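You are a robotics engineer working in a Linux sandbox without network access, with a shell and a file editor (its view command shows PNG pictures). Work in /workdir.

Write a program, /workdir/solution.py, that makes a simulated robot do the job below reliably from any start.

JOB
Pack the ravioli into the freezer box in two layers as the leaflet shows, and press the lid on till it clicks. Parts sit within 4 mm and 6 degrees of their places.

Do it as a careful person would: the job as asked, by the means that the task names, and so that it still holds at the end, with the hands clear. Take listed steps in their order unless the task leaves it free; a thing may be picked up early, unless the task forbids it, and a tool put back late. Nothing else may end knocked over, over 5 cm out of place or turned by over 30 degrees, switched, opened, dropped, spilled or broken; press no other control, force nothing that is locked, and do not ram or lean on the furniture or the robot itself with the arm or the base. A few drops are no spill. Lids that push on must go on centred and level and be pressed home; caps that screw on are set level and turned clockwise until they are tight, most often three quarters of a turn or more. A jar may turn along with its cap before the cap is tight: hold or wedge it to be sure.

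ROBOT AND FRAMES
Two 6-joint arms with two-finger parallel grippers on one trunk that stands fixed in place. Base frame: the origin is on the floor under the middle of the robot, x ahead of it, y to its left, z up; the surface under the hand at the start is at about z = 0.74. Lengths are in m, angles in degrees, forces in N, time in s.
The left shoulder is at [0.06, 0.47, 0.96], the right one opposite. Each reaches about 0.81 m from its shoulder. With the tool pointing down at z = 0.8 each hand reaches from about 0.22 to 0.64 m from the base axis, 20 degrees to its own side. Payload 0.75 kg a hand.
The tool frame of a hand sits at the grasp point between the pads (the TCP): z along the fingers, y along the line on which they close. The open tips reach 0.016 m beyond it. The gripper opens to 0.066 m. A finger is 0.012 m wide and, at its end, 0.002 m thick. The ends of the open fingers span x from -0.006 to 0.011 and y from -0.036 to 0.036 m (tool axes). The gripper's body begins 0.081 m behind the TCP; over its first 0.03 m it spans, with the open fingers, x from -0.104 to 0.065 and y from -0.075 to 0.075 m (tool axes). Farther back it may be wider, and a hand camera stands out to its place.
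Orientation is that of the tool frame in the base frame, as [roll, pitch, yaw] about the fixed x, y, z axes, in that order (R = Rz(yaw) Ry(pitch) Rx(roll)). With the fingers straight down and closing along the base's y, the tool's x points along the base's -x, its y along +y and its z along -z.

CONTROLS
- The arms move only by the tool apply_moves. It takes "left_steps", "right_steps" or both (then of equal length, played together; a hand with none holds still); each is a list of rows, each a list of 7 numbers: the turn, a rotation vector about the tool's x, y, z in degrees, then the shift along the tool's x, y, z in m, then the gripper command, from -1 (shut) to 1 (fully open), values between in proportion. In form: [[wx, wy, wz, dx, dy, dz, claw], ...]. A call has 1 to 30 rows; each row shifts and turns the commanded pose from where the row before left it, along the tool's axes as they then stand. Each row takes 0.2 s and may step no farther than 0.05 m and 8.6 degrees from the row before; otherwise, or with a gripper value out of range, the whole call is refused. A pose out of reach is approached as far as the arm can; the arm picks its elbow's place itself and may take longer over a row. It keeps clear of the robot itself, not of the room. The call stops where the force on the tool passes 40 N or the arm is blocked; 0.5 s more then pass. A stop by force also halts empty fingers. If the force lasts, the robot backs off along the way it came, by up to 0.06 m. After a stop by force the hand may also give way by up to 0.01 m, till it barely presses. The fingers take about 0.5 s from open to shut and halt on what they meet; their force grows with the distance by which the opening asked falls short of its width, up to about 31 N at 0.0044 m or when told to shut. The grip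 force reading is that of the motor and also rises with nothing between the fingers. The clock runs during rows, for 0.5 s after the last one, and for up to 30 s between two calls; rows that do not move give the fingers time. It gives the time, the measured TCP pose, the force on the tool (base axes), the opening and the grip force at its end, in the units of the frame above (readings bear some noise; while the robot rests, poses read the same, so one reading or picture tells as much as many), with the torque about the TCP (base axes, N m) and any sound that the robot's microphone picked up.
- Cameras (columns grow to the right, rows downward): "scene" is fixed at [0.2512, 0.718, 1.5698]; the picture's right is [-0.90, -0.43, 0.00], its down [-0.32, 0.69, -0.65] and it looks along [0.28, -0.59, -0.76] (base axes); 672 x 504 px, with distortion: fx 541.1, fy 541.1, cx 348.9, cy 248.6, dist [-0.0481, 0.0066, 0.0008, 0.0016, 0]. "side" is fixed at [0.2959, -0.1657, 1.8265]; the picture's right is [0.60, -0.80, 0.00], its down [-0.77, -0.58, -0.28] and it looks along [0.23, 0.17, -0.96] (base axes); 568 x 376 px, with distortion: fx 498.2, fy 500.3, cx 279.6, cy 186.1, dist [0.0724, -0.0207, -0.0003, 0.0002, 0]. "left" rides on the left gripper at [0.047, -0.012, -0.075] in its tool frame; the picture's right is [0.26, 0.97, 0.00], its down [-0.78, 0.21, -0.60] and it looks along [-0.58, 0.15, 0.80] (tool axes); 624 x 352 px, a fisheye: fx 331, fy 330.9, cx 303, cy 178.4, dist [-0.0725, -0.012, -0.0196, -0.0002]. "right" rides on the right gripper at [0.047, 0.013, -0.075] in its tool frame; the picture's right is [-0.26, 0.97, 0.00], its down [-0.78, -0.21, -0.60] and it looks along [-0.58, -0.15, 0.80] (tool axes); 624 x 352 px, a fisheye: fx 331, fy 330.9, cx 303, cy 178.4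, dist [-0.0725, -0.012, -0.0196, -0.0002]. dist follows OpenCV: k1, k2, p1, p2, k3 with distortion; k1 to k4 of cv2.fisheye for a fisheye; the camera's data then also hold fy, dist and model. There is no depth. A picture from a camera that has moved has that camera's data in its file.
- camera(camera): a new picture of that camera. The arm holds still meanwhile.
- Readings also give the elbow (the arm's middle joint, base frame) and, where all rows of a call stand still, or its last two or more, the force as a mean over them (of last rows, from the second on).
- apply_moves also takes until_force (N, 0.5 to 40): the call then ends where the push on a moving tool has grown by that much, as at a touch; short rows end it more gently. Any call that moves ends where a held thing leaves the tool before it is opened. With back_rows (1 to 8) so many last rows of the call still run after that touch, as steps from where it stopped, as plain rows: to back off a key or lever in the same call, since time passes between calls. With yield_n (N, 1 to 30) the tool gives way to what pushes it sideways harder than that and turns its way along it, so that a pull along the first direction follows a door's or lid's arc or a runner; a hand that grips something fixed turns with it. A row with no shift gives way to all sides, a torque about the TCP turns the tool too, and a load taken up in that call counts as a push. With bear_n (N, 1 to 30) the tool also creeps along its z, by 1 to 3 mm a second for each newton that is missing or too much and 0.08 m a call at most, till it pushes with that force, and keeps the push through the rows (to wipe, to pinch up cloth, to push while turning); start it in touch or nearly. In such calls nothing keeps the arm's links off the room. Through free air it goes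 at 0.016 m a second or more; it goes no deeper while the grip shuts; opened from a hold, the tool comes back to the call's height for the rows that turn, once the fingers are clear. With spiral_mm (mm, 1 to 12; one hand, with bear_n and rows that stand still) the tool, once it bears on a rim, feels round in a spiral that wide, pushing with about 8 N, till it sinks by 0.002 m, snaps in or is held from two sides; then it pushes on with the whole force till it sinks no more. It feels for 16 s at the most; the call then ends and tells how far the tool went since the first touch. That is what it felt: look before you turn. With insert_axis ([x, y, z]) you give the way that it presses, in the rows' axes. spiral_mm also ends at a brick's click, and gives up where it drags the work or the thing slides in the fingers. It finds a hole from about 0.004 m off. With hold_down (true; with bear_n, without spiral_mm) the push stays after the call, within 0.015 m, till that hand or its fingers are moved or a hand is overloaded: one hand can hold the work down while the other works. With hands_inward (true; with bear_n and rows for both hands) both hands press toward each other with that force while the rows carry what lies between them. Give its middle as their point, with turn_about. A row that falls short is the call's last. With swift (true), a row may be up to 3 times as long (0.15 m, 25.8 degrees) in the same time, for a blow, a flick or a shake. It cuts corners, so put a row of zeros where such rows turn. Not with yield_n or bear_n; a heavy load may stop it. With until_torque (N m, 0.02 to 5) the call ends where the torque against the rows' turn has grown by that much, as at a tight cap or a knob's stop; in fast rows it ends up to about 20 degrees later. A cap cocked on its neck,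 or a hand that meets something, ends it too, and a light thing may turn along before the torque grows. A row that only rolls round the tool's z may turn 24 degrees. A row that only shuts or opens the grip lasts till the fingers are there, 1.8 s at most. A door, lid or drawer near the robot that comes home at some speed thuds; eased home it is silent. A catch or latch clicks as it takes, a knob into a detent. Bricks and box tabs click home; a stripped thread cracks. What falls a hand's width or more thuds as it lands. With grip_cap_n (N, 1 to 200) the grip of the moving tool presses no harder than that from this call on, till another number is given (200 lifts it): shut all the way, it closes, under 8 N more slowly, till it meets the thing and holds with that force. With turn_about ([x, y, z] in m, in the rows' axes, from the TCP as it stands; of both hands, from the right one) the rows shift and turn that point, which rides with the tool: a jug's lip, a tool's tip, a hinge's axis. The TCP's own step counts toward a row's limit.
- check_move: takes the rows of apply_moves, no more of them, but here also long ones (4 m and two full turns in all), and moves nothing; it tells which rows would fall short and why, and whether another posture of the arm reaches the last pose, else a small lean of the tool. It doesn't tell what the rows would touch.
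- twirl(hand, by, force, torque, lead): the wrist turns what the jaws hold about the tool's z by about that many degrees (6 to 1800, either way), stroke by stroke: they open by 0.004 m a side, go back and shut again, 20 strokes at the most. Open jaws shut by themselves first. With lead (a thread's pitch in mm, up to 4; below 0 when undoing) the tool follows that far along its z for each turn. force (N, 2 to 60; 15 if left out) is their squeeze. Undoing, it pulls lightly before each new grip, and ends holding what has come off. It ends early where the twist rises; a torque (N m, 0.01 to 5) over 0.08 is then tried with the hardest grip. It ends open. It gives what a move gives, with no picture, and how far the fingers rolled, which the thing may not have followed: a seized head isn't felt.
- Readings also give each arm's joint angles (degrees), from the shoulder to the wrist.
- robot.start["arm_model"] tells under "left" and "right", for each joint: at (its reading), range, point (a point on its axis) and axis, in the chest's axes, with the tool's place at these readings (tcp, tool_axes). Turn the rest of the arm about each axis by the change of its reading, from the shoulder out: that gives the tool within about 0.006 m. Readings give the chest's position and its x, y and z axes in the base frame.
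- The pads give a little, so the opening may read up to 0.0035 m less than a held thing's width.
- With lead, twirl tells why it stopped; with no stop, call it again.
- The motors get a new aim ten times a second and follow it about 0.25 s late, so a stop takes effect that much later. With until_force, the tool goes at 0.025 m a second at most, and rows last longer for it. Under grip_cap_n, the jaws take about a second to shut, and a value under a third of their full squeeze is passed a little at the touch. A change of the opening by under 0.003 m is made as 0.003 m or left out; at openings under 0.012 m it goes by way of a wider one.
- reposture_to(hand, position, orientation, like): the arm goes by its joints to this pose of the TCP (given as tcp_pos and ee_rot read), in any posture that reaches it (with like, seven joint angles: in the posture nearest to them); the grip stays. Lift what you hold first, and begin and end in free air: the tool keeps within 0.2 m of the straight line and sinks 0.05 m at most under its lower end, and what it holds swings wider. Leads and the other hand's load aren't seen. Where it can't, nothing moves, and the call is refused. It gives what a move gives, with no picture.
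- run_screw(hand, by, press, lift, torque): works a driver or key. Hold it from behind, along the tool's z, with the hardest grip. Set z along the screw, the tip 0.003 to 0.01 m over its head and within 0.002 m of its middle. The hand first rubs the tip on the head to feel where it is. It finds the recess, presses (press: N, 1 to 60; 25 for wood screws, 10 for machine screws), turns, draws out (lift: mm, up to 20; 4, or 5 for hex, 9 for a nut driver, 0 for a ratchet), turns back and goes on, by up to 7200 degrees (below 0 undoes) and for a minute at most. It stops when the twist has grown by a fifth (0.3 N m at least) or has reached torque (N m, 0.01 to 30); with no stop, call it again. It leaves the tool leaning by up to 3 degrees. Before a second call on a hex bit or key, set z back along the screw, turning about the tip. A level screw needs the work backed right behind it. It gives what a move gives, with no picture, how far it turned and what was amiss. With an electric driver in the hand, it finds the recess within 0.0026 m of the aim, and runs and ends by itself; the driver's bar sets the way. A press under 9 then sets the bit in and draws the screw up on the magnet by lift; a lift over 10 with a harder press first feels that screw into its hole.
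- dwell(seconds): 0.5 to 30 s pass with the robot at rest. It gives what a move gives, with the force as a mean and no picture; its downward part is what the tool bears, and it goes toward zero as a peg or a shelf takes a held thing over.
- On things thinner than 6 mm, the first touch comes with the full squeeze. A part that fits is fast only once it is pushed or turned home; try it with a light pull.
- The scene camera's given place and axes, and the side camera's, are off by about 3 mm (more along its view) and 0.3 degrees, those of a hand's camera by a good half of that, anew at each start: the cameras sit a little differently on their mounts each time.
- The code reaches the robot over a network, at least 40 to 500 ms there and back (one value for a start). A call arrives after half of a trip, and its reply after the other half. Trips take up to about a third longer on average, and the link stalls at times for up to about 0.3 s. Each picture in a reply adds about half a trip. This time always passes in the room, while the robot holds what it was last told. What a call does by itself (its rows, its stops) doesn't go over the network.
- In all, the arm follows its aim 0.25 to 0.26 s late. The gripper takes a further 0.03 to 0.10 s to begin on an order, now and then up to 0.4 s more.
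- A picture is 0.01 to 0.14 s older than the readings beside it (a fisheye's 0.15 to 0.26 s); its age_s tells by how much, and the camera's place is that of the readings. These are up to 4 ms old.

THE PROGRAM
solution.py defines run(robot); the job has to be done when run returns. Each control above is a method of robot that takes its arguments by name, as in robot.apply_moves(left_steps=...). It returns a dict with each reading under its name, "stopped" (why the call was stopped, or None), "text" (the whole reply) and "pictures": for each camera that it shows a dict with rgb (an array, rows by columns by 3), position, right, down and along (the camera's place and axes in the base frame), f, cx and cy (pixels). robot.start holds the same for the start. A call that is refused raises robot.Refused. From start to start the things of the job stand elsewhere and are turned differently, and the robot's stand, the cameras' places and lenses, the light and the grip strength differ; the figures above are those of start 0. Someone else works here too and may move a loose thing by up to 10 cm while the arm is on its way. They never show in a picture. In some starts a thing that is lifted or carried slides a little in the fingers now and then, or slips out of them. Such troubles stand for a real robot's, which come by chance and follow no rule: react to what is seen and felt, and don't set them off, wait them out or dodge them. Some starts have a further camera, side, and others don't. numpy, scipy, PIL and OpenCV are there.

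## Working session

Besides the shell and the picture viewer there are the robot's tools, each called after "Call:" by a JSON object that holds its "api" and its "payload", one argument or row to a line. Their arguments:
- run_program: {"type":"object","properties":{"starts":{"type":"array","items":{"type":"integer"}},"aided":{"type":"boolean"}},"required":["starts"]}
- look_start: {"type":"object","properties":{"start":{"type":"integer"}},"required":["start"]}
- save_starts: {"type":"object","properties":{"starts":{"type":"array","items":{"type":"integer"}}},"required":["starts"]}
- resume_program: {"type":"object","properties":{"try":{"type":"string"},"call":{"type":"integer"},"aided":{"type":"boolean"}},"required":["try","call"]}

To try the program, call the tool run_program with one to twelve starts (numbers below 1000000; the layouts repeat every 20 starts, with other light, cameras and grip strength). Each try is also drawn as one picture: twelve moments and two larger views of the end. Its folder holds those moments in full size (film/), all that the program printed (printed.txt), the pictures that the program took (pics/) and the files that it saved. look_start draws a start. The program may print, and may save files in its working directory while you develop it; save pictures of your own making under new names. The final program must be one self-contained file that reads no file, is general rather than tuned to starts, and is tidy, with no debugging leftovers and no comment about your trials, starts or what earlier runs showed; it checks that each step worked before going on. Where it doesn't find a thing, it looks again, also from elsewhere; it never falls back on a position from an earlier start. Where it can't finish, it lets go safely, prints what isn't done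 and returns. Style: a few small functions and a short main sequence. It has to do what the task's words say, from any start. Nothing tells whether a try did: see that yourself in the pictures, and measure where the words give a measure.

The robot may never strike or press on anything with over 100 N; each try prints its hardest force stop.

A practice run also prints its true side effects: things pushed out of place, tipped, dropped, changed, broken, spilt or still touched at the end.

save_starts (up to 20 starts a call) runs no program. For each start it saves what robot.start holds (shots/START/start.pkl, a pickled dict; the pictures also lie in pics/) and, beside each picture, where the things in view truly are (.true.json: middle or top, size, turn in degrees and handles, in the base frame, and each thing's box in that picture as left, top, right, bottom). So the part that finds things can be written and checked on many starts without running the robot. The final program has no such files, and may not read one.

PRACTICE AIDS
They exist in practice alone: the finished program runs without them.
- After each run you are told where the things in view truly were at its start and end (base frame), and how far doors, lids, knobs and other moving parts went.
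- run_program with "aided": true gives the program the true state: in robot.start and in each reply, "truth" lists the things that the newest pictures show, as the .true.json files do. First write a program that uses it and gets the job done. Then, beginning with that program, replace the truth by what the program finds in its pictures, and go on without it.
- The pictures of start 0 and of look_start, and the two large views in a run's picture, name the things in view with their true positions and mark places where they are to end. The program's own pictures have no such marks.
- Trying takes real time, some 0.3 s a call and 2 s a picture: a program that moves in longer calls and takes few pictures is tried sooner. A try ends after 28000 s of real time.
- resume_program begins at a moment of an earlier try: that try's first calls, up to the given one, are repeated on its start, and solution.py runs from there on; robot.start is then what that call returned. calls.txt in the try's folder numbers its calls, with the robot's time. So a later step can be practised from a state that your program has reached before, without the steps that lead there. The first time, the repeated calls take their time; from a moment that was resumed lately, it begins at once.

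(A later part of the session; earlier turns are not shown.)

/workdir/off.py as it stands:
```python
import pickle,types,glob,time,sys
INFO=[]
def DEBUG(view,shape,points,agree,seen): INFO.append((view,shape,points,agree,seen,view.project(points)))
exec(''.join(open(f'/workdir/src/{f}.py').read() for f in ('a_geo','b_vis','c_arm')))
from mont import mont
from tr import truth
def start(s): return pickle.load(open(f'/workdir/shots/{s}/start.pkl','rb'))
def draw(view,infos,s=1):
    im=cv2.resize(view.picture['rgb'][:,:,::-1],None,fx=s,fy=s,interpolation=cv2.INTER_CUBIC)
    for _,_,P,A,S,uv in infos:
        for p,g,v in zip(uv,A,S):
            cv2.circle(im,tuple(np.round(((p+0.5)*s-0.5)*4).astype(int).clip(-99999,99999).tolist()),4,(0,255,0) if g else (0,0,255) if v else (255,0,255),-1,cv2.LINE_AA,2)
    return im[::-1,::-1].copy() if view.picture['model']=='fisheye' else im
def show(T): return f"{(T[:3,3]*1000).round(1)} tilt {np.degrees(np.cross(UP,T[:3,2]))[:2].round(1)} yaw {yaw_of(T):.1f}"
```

```bash
cd /workdir; for r in 1 2 4; do echo "-- $r"; sed -n '/== box/,$p' runs/015_start$r/dev.txt | sed -n '/grip_cap/,$p' | grep -v -E "hand#|grip#" | sed -E "s/'right_(tcp_pos|ee_rot|force|moment|width|gripper_force): [^']*',? ?//g; s/'clock[^']*',//; s/TRUE.*//" | cut -c1-175; done; python3 ov.py 015_start4 48-67
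```

```text
-- 1
      mv#39 r to [ 445.1 -545.5  783.1] hd -1.0 lean 0.3 roll -0.2 off [ 1.9 -0.5  2. ] r[-0.2 -0.3 -0.1] F[0.1, -0.4, -4.1] st 0.00
      mv#41 r to [ 356.7 -310.8  887.8] hd -70.5 lean -0.0 roll 0.0 off [-1.  -1.   0.3] r[-0.3 -0.5 -0.2] F[0.5, 0.4, -3.5] st 0.00
   spot#42 box  [ 550.  -296.5  751.8] t[0. 0.] y90.1 [0.31, 0.31, 0.23, 0.21, 0.11, 0.16, 0.25, 0.13, 0.16, 0.24] inn[-0.5 -0.4 -0.6] 
      mv#43 r to [ 550.1 -298.9  848.1] hd -89.8 lean -0.6 roll 0.1 off [-3.6  0.4 -9. ] r[-0.5  1.1  0.5] F[-4.4, -1.3, 0.7] st 0.00
      mv#45 r to [ 550.1 -298.9  829.2] hd -89.8 lean -0.7 roll 0.1 off [2.4 0.5 2. ] r[ 0.1 -0.3 -0.1] F[0.5, 0.6, 1.6] st 0.00
      mv#46 r to [ 550.1 -298.9  829.2] hd -89.8 lean -0.7 roll 0.1 off [ 0.3 -0.2 -2. ] r[ 0.1 -0.1 -0.1] F[3.7, 2.0, -1.1] st 0.00
      mv#47 r to [ 550.1 -298.9  829.2] hd -89.8 lean -0.7 roll 0.1 off [0.8 0.1 1.4] r[-0.   0.   0.4] F[2.3, 1.0, -2.9] st 0.00
      mv#48 r to [ 550.1 -298.9  829.2] hd -89.8 lean -0.7 roll 0.1 off [-0.3 -0.3 -0.3] r[-0.  -0.  -0.4] F[6.8, 1.7, -1.8] st 0.00
misfit lid [-0.3  0.3 10.7] t[-0.  0.] y179.6
      mv#49 r to [ 550.1 -298.9  816.2] hd -89.8 lean -0.7 roll 0.1 off [0.4 0.3 3.4] r[ 0.1 -0.   0.1] F[-0.5, 0.0, 5.5] st 0.00
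misfit lid [ 0.3 -0.4  1.4] t[-0.  -0.1] y-179.9
5 [ 'right_mean force: [-0.55, -0.63, 5.95]', "right joints allow a turn about the tool's z of: [70.0, -280.0]"]
misfit lid [ 0.5 -0.5  1.2] t[ 0.  -0.3] y-179.9
10 [ 'right_mean force: [-2.48, -1.1, 9.97]', "right joints allow a turn about the tool's z of: [70.0, -280.0]"]
misfit lid [ 0.8 -1.9  1.1] t[-0.4 -0.4] y-179.9
15 [ 'right_mean force: [-3.19, -1.36, 14.36]', "right joints allow a turn about the tool's z of: [70.0, -280.0]"]
misfit lid [ 1.3 -3.3  0.7] t[-0.8 -0.5] y-179.9
   !! call 54 heard: snap
   !! call 54 text: ['heard: snap']
20 [ 'right_mean force: [-4.52, -1.9, 18.55]', "right joints allow a turn about the tool's z of: [70.0, -280.0]", 'heard: snap']
misfit lid [ 1.9 -5.9 -0.1] t[-1.4 -0.6] y-179.9
26 [ 'right_mean force: [-6.43, -2.88, 25.01]', "right joints allow a turn about the tool's z of: [70.0, -280.0]"]
misfit lid [ 3.3 -9.6 -0.5] t[-2.3 -1. ] y-179.9
2 [ 'right_mean force: [-0.3, -0.14, 5.46]', "right joints allow a turn about the tool's z of: [70.0, -280.0]"]
misfit lid [ 1.2 -1.8 -0.1] t[-0.3 -0.5] y180.0
      mv#59 r to [ 551.2 -298.3  877.2] hd -89.9 lean -0.9 roll 0.3 off [ 1.1 -0.8  2. ] r[-0.2 -0.1 -0.3] F[0.4, -0.2, -2.2] st 0.00
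      mv#61 r to [ 483.9 -319.   951.8] hd 19.6 lean -0.0 roll 0.0 off [-2.2 -2.2 -1.6] r[-0.1  0.  -0.1] F[5.4, 2.3, 0.2] st 0.00
   spot#62 lid  [ 551.1 -294.   798.8] t[0. 0.] y-89.8 [0.95] inn[-0.1  1.3  0. ]  E[ 0.5  0.3 -0.5 -2.8  0.8  2.9]
misfit lid [ 2.6 -1.1  0. ] t[0. 0.] y-179.9
== lid call 62 clock 123.3
END clock 123.3
-- 2
      mv#46 r to [ 373.7 -590.7  784.7] hd -0.7 lean -0.6 roll 0.2 off [ 3.6 -0.4  1.9] r[-0.1 -0.9 -0.1] F[0.2, 0.6, -4.0] st 0.00
      mv#48 r to [ 285.5 -347.5  887.6] hd -72.9 lean -0.0 roll 0.0 off [-1.  -2.6 -1.1] r[-0.6 -0.3  0.1] F[-0.3, 0.2, -3.5] st 0.00
   spot#49 box NOT SEEN [ 479.3 -341.3  751.6] t[-0.  0.] y89.0 [0.27, 0.27, 0.16, 0.26, 0.23, 0.17, 0.09, 0.16, 0.13, 0.12] inn[-0.1 -0.1 -0.2] 
      mv#50 r to [ 323.2 -507.6  911.6] hd -27.9 lean -0.0 roll 0.0 off [-1.5  2.7 -4.5] r[ 0.5  0.9 -0.1] F[-2.2, 1.5, -1.6] st 0.00
   spot#51 box  [ 479.4 -341.2  751.6] t[ 0. -0.] y88.8 [0.36, 0.37, 0.36, 0.19, 0.25, 0.36, 0.26, 0.33, 0.3, 0.16] inn[-0.6  0.2 -0.5] 
      mv#52 r to [ 479.9 -338.8  842.6] hd -91.3 lean -0.7 roll 0.2 off [-1.6 -3.6 -1.4] r[-0.8 -0.5  0.5] F[0.8, -0.8, 1.0] st 0.00
      mv#54 r to [ 480.  -338.8  823.6] hd -91.3 lean -0.7 roll 0.2 off [-1.1  0.3 -0.6] r[ 0.1  0.3 -0.4] F[0.7, 0.0, 0.2] st 0.00
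      mv#55 r to [ 480.  -338.8  823.6] hd -91.3 lean -0.7 roll 0.2 off [-0.7  0.2 -0.6] r[ 0.1  0.2 -0. ] F[-2.8, -0.4, -0.6] st 0.00
misfit lid [ 0.2  0.7 10.4] t[ 0.2 -0.1] y180.0
   !! call 56 stopped: stopped in row 4 (right hand): the force on the tool changed by as much as was asked; the commanded pose now lies on the row's lin
      mv#56 r to [ 480.  -338.8  810.6] hd -91.3 lean -0.7 roll 0.2 off [2.7 0.1 3.3] r[-0.  -0.6  0.2] F[-1.3, 0.0, 1.6] st 0.00
misfit lid [ 0.2 -2.8  1.3] t[-0.6  0. ] y-179.8
5 [ 'right_mean force: [-1.93, -0.85, 5.55]', "right joints allow a turn about the tool's z of: [60.0, -280.0]"]
misfit lid [ 0.8 -4.4  1.2] t[-1.  -0.3] y-179.7
10 [ 'right_mean force: [-2.35, -0.97, 10.32]', "right joints allow a turn about the tool's z of: [60.0, -280.0]"]
misfit lid [ 1.2 -5.4  1.2] t[-1.2 -0.3] y-179.7
15 [ 'right_mean force: [-3.31, -1.01, 14.87]', "right joints allow a turn about the tool's z of: [60.0, -280.0]"]
misfit lid [ 1.5 -6.7  1. ] t[-1.5 -0.4] y-179.7
   !! call 61 heard: snap
   !! call 61 text: ['heard: snap']
20 [ 'right_mean force: [-3.97, -1.3, 19.01]', "right joints allow a turn about the tool's z of: [60.0, -280.0]", 'heard: snap']
misfit lid [ 2.  -8.3 -0.2] t[-1.9 -0.6] y-179.7
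26 [ 'right_mean force: [-7.14, -2.41, 25.46]', "right joints allow a turn about the tool's z of: [60.0, -280.0]"]
misfit lid [  2.7 -11.1  -0.3] t[-2.6 -0.8] y-179.7
2 [ 'right_mean force: [0.91, 0.21, 4.99]', "right joints allow a turn about the tool's z of: [60.0, -280.0]"]
misfit lid [ 0.9 -5.1  0. ] t[-1.1 -0.3] y-179.8
      mv#66 r to [ 484.7 -337.5  872.8] hd -91.1 lean -1.1 roll 1.2 off [ 1.2 -0.3  4.1] r[-0.2 -0.2  0. ] F[-0.1, 0.4, -2.3] st 0.00
      mv#68 r to [ 416.6 -360.7  951.6] hd 17.1 lean -0.0 roll 0.0 off [-1.5 -0.6 -1. ] r[-0.1 -0.2 -0.5] F[4.5, 0.7, 0.0] st 0.00
   spot#69 lid  [ 485.5 -340.5  798.5] t[0. 0.] y-91.0 [0.95] inn[ 0.6 -0.9 -0.1]  E[ 0.1  0.1 -0.3 -0.3  0.3 -0.3]
misfit lid [ 0.8 -6.1 -0. ] t[0. 0.] y-179.8
== lid call 69 clock 137.5
END clock 137.5
-- 4
      mv#42 r to [ 441.  -591.6  782.3] hd 1.0 lean -0.3 roll 0.3 off [ 2.8 -1.2  1.4] r[-0.2 -0.4 -0.1] F[-0.1, 0.2, -3.4] st 0.00
      mv#44 r to [ 353.4 -341.1  887.7] hd -75.4 lean -0.0 roll 0.0 off [ 0.6 -0.2  1.7] r[-0.3 -0.8  0. ] F[0.9, 0.3, -2.5] st 0.00
   spot#45 box NOT SEEN [ 547.2 -343.5  751.7] t[0. 0.] y90.1 [0.27, 0.29, 0.14, 0.28, 0.17, 0.13, 0.23, 0.19, 0.16, 0.13] inn[-0.3 -1.3 -0.3] 
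      mv#46 r to [ 384.  -502.8  911.7] hd -30.4 lean -0.0 roll 0.0 off [-2.5  0.8 -5.2] r[-0.1  0.7  0. ] F[-2.4, 0.5, -1.1] st 0.00
   spot#47 box  [ 546.9 -344.   751.7] t[ 0. -0.] y90.8 [0.49, 0.48, 0.45, 0.45, 0.38, 0.23, 0.23, 0.23, 0.23, 0.22] inn[ 3.  -1.2  1.4] 
      mv#48 r to [ 547.  -342.2  841.3] hd -89.2 lean -0.6 roll 0.0 off [ 0.4 -3.5 -2.5] r[-0.6  0.2  0.1] F[1.7, 0.4, 0.9] st 0.00
      mv#50 r to [ 547.  -342.3  822.2] hd -89.1 lean -0.6 roll 0.0 off [0.  0.7 3.6] r[-0.1 -0.1  0.1] F[1.4, -0.7, 0.5] st 0.00
      mv#51 r to [ 547.  -342.3  822.2] hd -89.1 lean -0.6 roll 0.0 off [-0.3  1.4  1. ] r[ 0.3 -0.1  0.2] F[-0.2, -0.5, 0.7] st 0.00
      mv#52 r to [ 547.  -342.3  822.2] hd -89.1 lean -0.6 roll 0.0 off [ 0.5 -1.2  1. ] r[-0.3 -0.1 -0.1] F[-4.0, -1.0, -0.7] st 0.00
      mv#53 r to [ 547.  -342.3  822.2] hd -89.1 lean -0.6 roll 0.0 off [ 0.2  0.2 -0.2] r[ 0.1  0.  -0.2] F[-0.7, 1.1, 0.5] st 0.00
misfit lid [ 0.2 -0.2 10.8] t[ 0.  -0.1] y179.8
   !! call 54 stopped: stopped in row 4 (right hand): the force on the tool changed by as much as was asked; the commanded pose now lies on the row's lin
      mv#54 r to [ 547.  -342.3  809.2] hd -89.1 lean -0.6 roll 0.0 off [0.7 0.8 5.9] r[ 0.  -0.5 -0. ] F[-1.9, -0.3, 0.5] st 0.00
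misfit lid [ 0.8 -0.8  3.9] t[-0.5 -0. ] y180.0
5 [ 'right_mean force: [-1.99, -0.46, 5.49]', "right joints allow a turn about the tool's z of: [70.0, -280.0]"]
misfit lid [ 0.6 -2.4  4.2] t[-0.8  1. ] y179.9
10 [ 'right_mean force: [-3.54, -0.99, 10.08]', "right joints allow a turn about the tool's z of: [70.0, -280.0]"]
misfit lid [ 0.6 -3.1  3.9] t[-1.1  1. ] y179.9
15 [ 'right_mean force: [-3.69, -0.82, 14.61]', "right joints allow a turn about the tool's z of: [70.0, -280.0]"]
misfit lid [ 1.2 -4.9  3.9] t[-1.5  0.9] y179.9
20 [ 'right_mean force: [-4.43, -1.19, 19.18]', "right joints allow a turn about the tool's z of: [70.0, -280.0]"]
misfit lid [ 1.7 -6.7  3.8] t[-2.   0.7] y180.0
26 [ 'right_mean force: [-6.47, -1.99, 25.54]', "right joints allow a turn about the tool's z of: [70.0, -280.0]"]
misfit lid [  2.7 -10.6   3.6] t[-2.9  0.5] y180.0
2 [ 'right_mean force: [-0.17, 0.02, 5.07]', "right joints allow a turn about the tool's z of: [70.0, -280.0]"]
misfit lid [ 1.6 -3.4  3.7] t[-1.1  0.9] y179.9
      mv#64 r to [ 549.5 -340.4  873.9] hd -89.2 lean -0.9 roll 1.0 off [0.8 0.4 1.7] r[ 0.2 -0.  -0.2] F[0.1, 0.2, -1.9] st 0.00
      mv#66 r to [ 481.  -360.1  951.7] hd 14.6 lean -0.0 roll 0.0 off [-1.  -1.5  0.1] r[-0.1  0.  -0.3] F[5.1, 1.6, 0.2] st 0.00
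   spot#67 lid  [ 550.2 -341.3  799.1] t[-0. -0.] y-88.6 [0.87] inn[0.7 0.7 1. ]  E[ 0.8  0.1 -0.1 -2.6 -0.6 -0.8]
misfit lid [ 2.7 -3.3  0.4] t[-0.  0.] y-179.3
== lid call 67 clock 124.7
END clock 124.7
```

View /workdir/v/a.png

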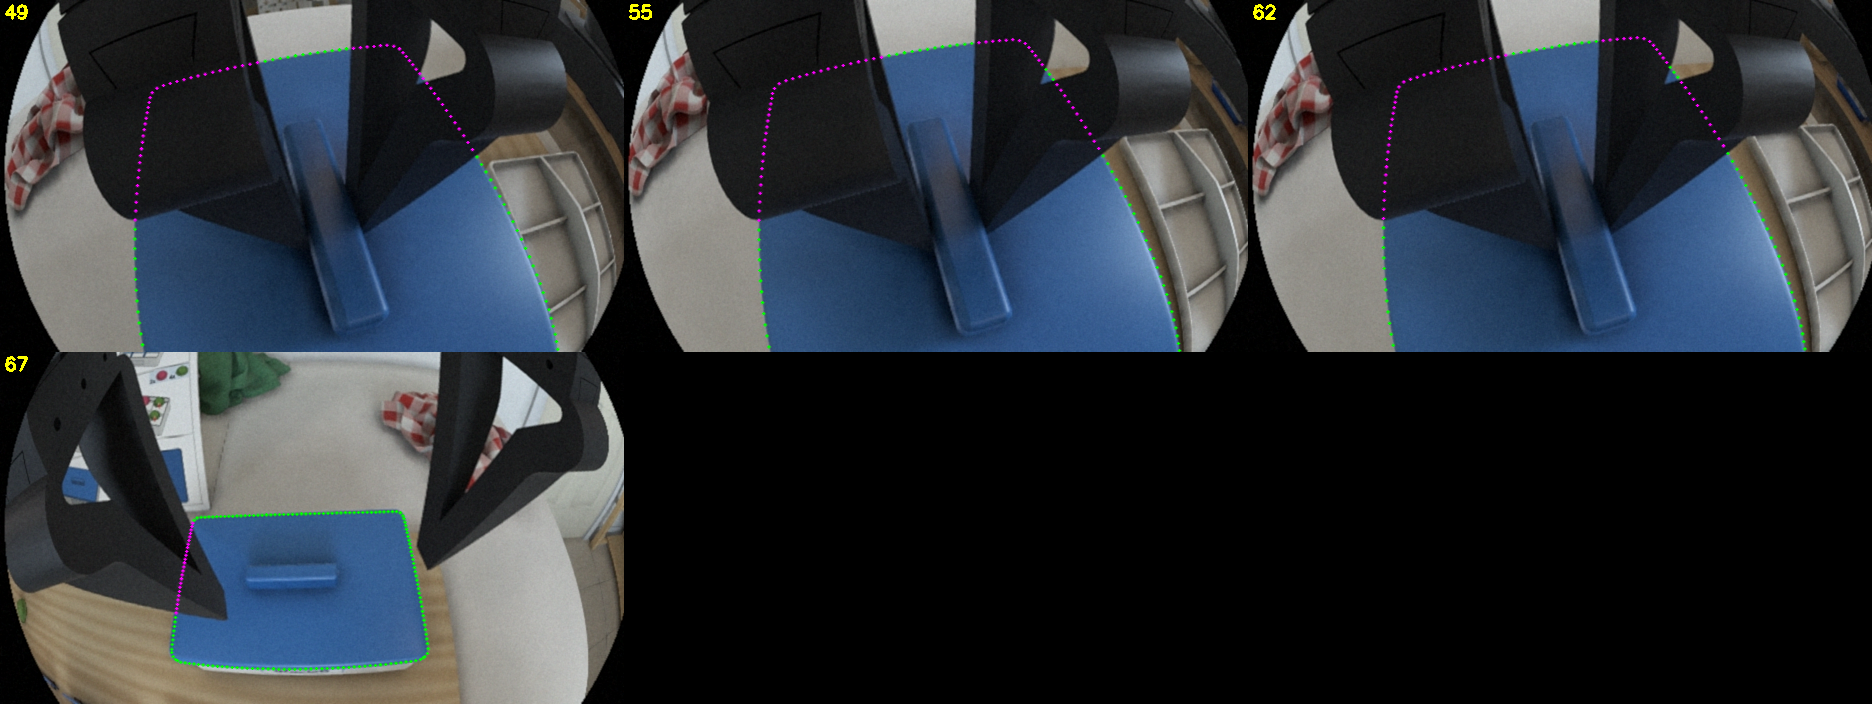

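```bash
cd /workdir; ls; wc -l src/*.py dev.py e.py; cat mk.sh; cat e.py; cat src/a_geo.py src/b_vis.py
```

```text
S.pkl
__pycache__
cam.py
dev.py
e.py
kin.py
mk.sh
mont.py
off.py
old
ov.py
pics
plot.py
runs
shots
solution.py
src
start0
t1.py
t10.py
t11.py
t12.py
t13.py
t14.py
t15.py
t16.py
t17.py
t18.py
t19.py
t2.py
t20.py
t21.py
t22.py
t23.py
t24.py
t25.py
t26.py
t3.py
t4.py
t5.py
t6.py
t7.py
t8.py
t9.py
tr.py
v
vis.py
xlib.py
   80 src/a_geo.py
  217 src/b_vis.py
  190 src/c_arm.py
  207 src/d_skill.py
  233 src/e_job.py
   60 src/f_main.py
   73 dev.py
    1 e.py
 1061 total
#!/bin/sh
cd /workdir; cat src/a_geo.py src/b_vis.py src/c_arm.py src/d_skill.py src/e_job.py src/f_main.py "$@" dev.py > solution.py; python3 -m py_compile solution.py
def wanted(name): return name in ('room for the box','box','lid')
import time
from collections import namedtuple
from itertools import chain, islice, product

import cv2
import numpy as np
from numpy.linalg import inv, norm
from scipy.linalg import block_diag
from scipy.spatial.transform import Rotation

UP = np.array([0.0, 0.0, 1.0])


# ---------------------------------------------------------------- geometry

def turn(vector):
    """Rotation matrix of a rotation vector (radians)."""
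    return cv2.Rodrigues(np.asarray(vector, float))[0]


def rotvec(R):
    return Rotation.from_matrix(R).as_rotvec()


def frame(place=(0, 0, 0), yaw=0.0, R=None):
    T = np.eye(4)
    T[:3, :3] = turn(UP * np.radians(yaw)) if R is None else R
    T[:3, 3] = place
    return T


def apply(T, points):
    return np.asarray(points) @ T[:3, :3].T + T[:3, 3]


def wrap(angle, period=360):
    return (angle + period / 2) % period - period / 2


def bearing(vector):
    return np.degrees(np.arctan2(vector[1], vector[0]))


def yaw_of(T):
    return bearing(T[:3, 0])


def raised(T, height):
    return frame(UP * height) @ T


def upright(T):
    return frame(T[:3, 3], yaw_of(T))


def nudged(T, change):
    """A pose after a small change: three numbers of shift, then three of turn about its own origin."""
    return frame(T[:3, 3] + change[:3], R=turn(change[3:]) @ T[:3, :3])


def lever(offset):
    """Carries a small change over to a point at this offset."""
    return np.block([[np.eye(3), np.cross(offset, np.eye(3))], [np.zeros((3, 3)), np.eye(3)]])


def doubt(shift, turning):
    """Covariance of a small change, from its spreads along the axes (mm) and about them (degrees)."""
    return np.diag(np.r_[np.ones(3) * shift / 1000, np.ones(3) * np.radians(turning)] ** 2)


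def hand_at(tip, heading, lean=0.0):
    """Pose of the fingertips pointing down; the camera looks towards the heading, as do leaning fingers."""
    R = turn(UP * np.radians(heading)) @ turn([0, -np.radians(lean), 0]) @ np.diag([-1.0, 1.0, -1.0])
    return frame(tip, R=R)


def heading_of(T):
    return bearing(T[:3, 1]) - 90


# ---------------------------------------------------------------- shapes of the things (mm)

TABLE_Z, BOARD_Z = 0.740, 0.752


def slab(length, width, levels, radius=0.0, at=(0, 0)):
    """Corners of a block with rounded upright edges; levels lists (height, inset)."""
    angle = np.radians(np.add.outer([0, 90, 180, 270], [0, 30, 60, 90]).ravel())
    signs = np.repeat([[1, 1], [-1, 1], [-1, -1], [1, -1]], 4, axis=0)
    rings = []
    for z, inset in levels:
        r = max(radius - inset, 0)
        ring = signs * (np.array([length, width]) / 2 - inset - r) + r * np.c_[np.cos(angle), np.sin(angle)]
        rings.append(np.c_[ring + at, np.full(16, z)])
    return np.unique(np.vstack(rings).round(6), axis=0) / 1000


def turned(*profile):
    """Points of a round body; the profile lists (radius, height)."""
    angle = np.linspace(0, 2 * np.pi, 32, endpoint=False)
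    return np.vstack([np.c_[r * np.cos(angle), r * np.sin(angle), np.full(32, z)] for r, z in profile]) / 1000


class Shape:
    """A thing as convex parts of one colour, and how thick it is where the fingers hold it.

    Its frame is at the middle of its foot, with x along its length.
    """

    def __init__(self, name, colour, hold, *parts, mouth=None):
        self.name, self.colour, self.hold, self.parts, self.mouth = name, colour, hold / 1000, parts, mouth
        self.size = np.ptp(np.vstack(parts), axis=0)
        self.round, self.broad = self.size[0] < 0.05, self.size[1] > 0.1


BOARD = Shape("board", "wood", 0, slab(320, 880, [(-12, 0), (0, 0)], 10))
BOX = Shape("box", "white", 2.5, slab(192, 132, [(0, 0), (54, 0)], 6), mouth=slab(187, 127, [(54, 0)], 3.5))
SHELF = Shape("shelf", "white", 4, slab(183, 123, [(0, 0), (12, 0)], 3), slab(60, 4, [(0, 0), (26, 0)]))
LID = Shape("lid", "blue", 14, slab(199, 139, [(0, 0), (7, 0), (9, 1), (10, 3)], 7), slab(70, 14, [(10, 0), (25, 0)], 2))
LONG = Shape("long divider", "blue", 3, slab(184, 3, [(0, 0), (22, 0)]))
SHORT = Shape("short divider", "blue", 3, slab(124, 3, [(0, 0), (22, 0)]))
RAVIOLI = {colour: Shape(colour + " raviolo", colour, 33, turned((22.3, 0), (22.3, 2)),
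                         turned((16.7, 2), (16.7, 9), (15.6, 12), (13, 14.8), (8, 16.6), (1, 17)))
           for colour in ("orange", "pink", "green")}


def silhouette(points, eye):
    """Corners of a convex part's outline as seen from the eye, and the outward normals of its sides."""
    rays = (points - eye) / norm(points - eye, axis=1, keepdims=True)
    ahead = rays.mean(0) / norm(rays.mean(0))
    flat = rays @ np.linalg.svd(ahead[None])[2][1:].T / np.maximum(rays @ ahead, 0.02)[:, None]
    corners = points[cv2.convexHull(flat.astype(np.float32), returnPoints=False)[:, 0]]
    normals = np.cross(corners - eye, np.roll(corners, -1, 0) - eye)
    normals /= norm(normals, axis=1, keepdims=True) + 1e-15
    return corners, normals * -np.sign((normals @ ahead).sum())


def outline(parts, pose, eye, spacing):
    """Evenly spaced points on a thing's outline, with their outward normals."""
    hulls, found = [silhouette(apply(pose, part), eye) for part in parts], []
    for corners, normals in hulls:
        sides = np.roll(corners, -1, 0) - corners
        run = np.r_[0, np.cumsum(norm(sides, axis=1) + 1e-12)]
        along = np.arange(spacing / 2, run[-1], spacing)
        k = np.searchsorted(run, along) - 1
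        points = corners[k] + sides[k] * ((along - run[k]) / np.diff(run)[k])[:, None]
        free = np.ones(len(points), bool)
        for other, planes in hulls:
            free &= other is corners or ((points - eye) @ planes.T).max(1) > 0.0008
        found.append(np.c_[points, normals[k]][free])
    return np.hsplit(np.vstack(found), 2)


# ---------------------------------------------------------------- seeing

CUES = {  # weights of log red, green and blue, and the range that tells the colour from its surroundings
    "wood": ((1, 0, -1), -0.03, 0.4), "white": ((-1.8, 0, 1.8), -0.6, 0.3), "light": ((0.2, 0.3, 0.3), -0.8, 1),
    "blue": ((-0.6, 0, 0.6), 0.03, 1), "cool": ((-0.8, 0, 0.8), -1, 1), "orange": ((0.8, 0, -0.8), 0.38, 1),
    "pink": ((0.6, -0.95, 0.35), 0.05, 1), "green": ((-0.7, 1.3, -0.6), 0.1, 1)}


def camera_pose(picture):
    return frame(picture["position"], R=turn(rotvec(np.array([picture[k] for k in ("right", "down", "along")]).T)))


class View:
    """A picture and the pose that it was taken from. The robot's own dark parts count as unseen."""

    def __init__(self, picture, pose=None):
        self.picture, self.pose = picture, camera_pose(picture) if pose is None else pose
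        self.rgb = cv2.GaussianBlur(picture["rgb"].astype(np.float32), (0, 0), 0.8)
        self.log = np.log(self.rgb + 12)
        bright = self.rgb.max(2)
        white = np.median(self.log[self.rgb.min(2) >= np.percentile(self.rgb.min(2), 90)], axis=0)
        self.log -= white
        dark = (bright < 0.4 * np.percentile(bright, 90)) & (np.ptp(self.log, axis=2) < 0.4)
        dark = cv2.morphologyEx(dark.astype(np.uint8), cv2.MORPH_OPEN, np.ones((7, 7), np.uint8))
        self.unseen = cv2.dilate(dark, np.ones((7, 7), np.uint8)) > 0
        self.cues = {}

    @property
    def eye(self):
        return self.pose[:3, 3]

    def project(self, points):
        x, y, z = np.moveaxis((points - self.eye) @ self.pose[:3, :3], -1, 0)
        pic, r = self.picture, np.hypot(x, y) + 1e-12
        angle, d = np.arctan2(r, z), pic["dist"]
        if pic["model"] == "fisheye":
            k = angle * np.polyval([*d[::-1], 1], np.minimum(angle, 1.15) ** 2) / r
        else:
            plain = np.tan(np.minimum(angle, 1.0))
            k = plain * np.polyval([d[1], d[0], 1], plain ** 2) / r
        return np.stack([x * k * pic["f"] + pic["cx"], y * k * pic["fy"] + pic["cy"]], -1)

    def cover(self, parts, pose):
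        """The pixels that convex parts at this pose cover, with a margin."""
        cover = np.zeros(self.unseen.shape, np.uint8)
        for part in parts:
            cv2.fillPoly(cover, [self.project(outline([part], pose, self.eye, 0.002)[0]).round().astype(np.int32)], 1)
        return cv2.dilate(cover, np.ones((13, 13), np.uint8)) > 0

    def hide(self, shape, pose):
        self.unseen, self.cues = self.unseen | self.cover(shape.parts, pose), {}

    def sample(self, colour, pixels):
        """How much of a colour there is at these pixels; nan where they are unseen."""
        if colour not in self.cues:
            weights, low, high = CUES[colour]
            cue = (np.exp(self.log) if colour == "cool" else self.log) @ weights
            cue = np.minimum(cue, 0.8 - cue) if colour == "white" else cue  # white is neither warm nor blue
            self.cues[colour] = np.where(self.unseen, np.nan, np.clip(cue, low, high)).astype(np.float32)
        return cv2.remap(self.cues[colour], pixels.astype(np.float32), None, cv2.INTER_LINEAR, borderValue=np.nan)


def candidates(view, shape, around, span, turns=range(-90, 90, 6), cell=0.004):
    """Level poses within the span (x, y) of a pose, best first, where the outline has colour contrast."""
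    half, rim = np.ceil(np.array(span) / cell).astype(int), int(norm(shape.size) / 2 / cell) + 4
    grid = np.stack(np.meshgrid(*[np.arange(-n - rim, n + rim + 1, 0.5) * cell for n in half], [0], indexing="ij"), -1)
    layers, scores, turns = {}, [], [0] if shape.round else turns

    def window(height, offset):
        if height not in layers:
            layers[height] = cv2.pyrDown(view.sample(shape.colour, view.project(apply(around, grid[:, :, 0] + UP * height))))
        i, j = np.round(offset[:2] / cell).astype(int) + rim
        return layers[height][i:i + 2 * half[0] + 1, j:j + 2 * half[1] + 1]

    for yaw in turns:
        points, normals = outline(shape.parts, frame(yaw=yaw), apply(inv(around), view.eye), norm(shape.size) / 24)
        steps = normals * 1.2 * cell / norm(normals[:, :2], axis=1, keepdims=True)
        contrast = np.array([window(z, p - step) - window(z, p + step)
                             for p, step, z in zip(points, steps, np.round(points[:, 2] / 0.006) * 0.006)])
        seen = np.isfinite(contrast).sum(0)
        scores.append(np.nansum(np.clip(contrast, -0.1, 0.15), 0) / (0.15 * (seen + 0.3 * len(points))))
    scores = np.array(scores)
    while scores.max() > 0.15:
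        k, i, j = np.unravel_index(scores.argmax(), scores.shape)
        yield around @ frame([*(([i, j] - half) * cell), 0], turns[k])
        scores[max(k - 3, 0):k + 4, max(i - 6, 0):i + 7, max(j - 6, 0):j + 7] = 0


def edges(view, shape, pose, reach):
    """Outline points, their normals in the picture, and the edge strength at offsets along these normals."""
    points, normals = outline(shape.parts, pose, view.eye, min(0.004, norm(shape.size) / 40))
    outer = len(points)
    if shape.mouth is not None:
        inner, outward = outline([shape.mouth], pose, view.eye, 0.004)
        points, normals = np.r_[points, inner], np.r_[normals, -outward]
    pixels = view.project(points)
    tangents = view.project(points + 1e-4 * np.cross(normals, points - view.eye)) - pixels
    across = tangents[:, ::-1] * (1, -1) / norm(tangents, axis=1, keepdims=True)
    across *= np.sign(((view.project(points + 1e-4 * normals) - pixels) * across).sum(1))[:, None]
    offsets = np.arange(-reach - 1, reach + 1.1, 0.5)
    lines = pixels[:, None] + offsets[:, None] * across[:, None]

    def fall(cue):
        values = view.sample(cue, lines)
        return values[:, :-4] - values[:, 4:]

    drop = fall(shape.colour)
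    if shape.colour == "white":  # a white rim also shows by being lighter than what lies beside it
        lighter = np.maximum(2 * fall("light"), 0) * (apply(inv(pose), points)[:, 2:] > 0.011)
        drop = np.r_[(drop + lighter)[:outer], 1.5 * lighter[outer:]]
    if shape.colour == "blue":  # blur shifts a dark edge on the log scale, but not on the plain one
        drop = np.where(cv2.dilate(np.nan_to_num(drop), np.ones((1, 13))) > 0.04, fall("cool"), drop)
    strength = np.maximum(cv2.blur(np.nan_to_num(drop), (1, 3)) - 0.035, 0) ** 2
    strength /= strength.max(1, keepdims=True) + 0.004
    return points, across, strength, np.isfinite(drop[:, 2 * reach])


Fit = namedtuple("Fit", "pose share change doubt")


def fit(view, shape, guess, prior):
    """Draw the outline onto the picture's edges, as far as the guess's covariance (prior) allows.

    Gives the pose, the share of the outline that agrees, the change from the guess and its covariance.
    """
    change, firmness = np.zeros(6), inv(prior)
    for width in (12, 8, 5, 3, 2, 1.5):
        pose, reach = nudged(guess, change), int(2 * width + 1)
        points, across, strength, seen = edges(view, shape, pose, reach)
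        offsets = np.arange(-reach, reach + 0.1, 0.5)
        moved = [view.project(apply(nudged(pose, nudge) @ inv(pose), points)) for nudge in np.eye(6) * 1e-5]
        slopes = ((np.array(moved) - view.project(points)) * across).sum(2).T / 1e-5
        step = np.zeros(6)
        for _ in range(4):
            pull = strength * np.exp(-0.5 * ((offsets - (slopes @ step)[:, None]) / width) ** 2)
            gaps, best = pull @ offsets / (pull.sum(1) + 1e-9), pull.max(1)
            weights = best / (best + 0.15) * 25 / ((seen.sum() + 20) * (0.5 + width ** 2))
            left = inv(slopes.T * weights @ slopes + firmness)
            step = left @ (slopes.T * weights @ gaps - firmness @ change)
        change = change + step
    agree = seen & (best > 0.3) & (abs(gaps - slopes @ step) < 1.2)
    return Fit(nudged(guess, change), agree.sum() / (0.75 * seen.sum() + 0.25 * len(seen)), change, left)
```

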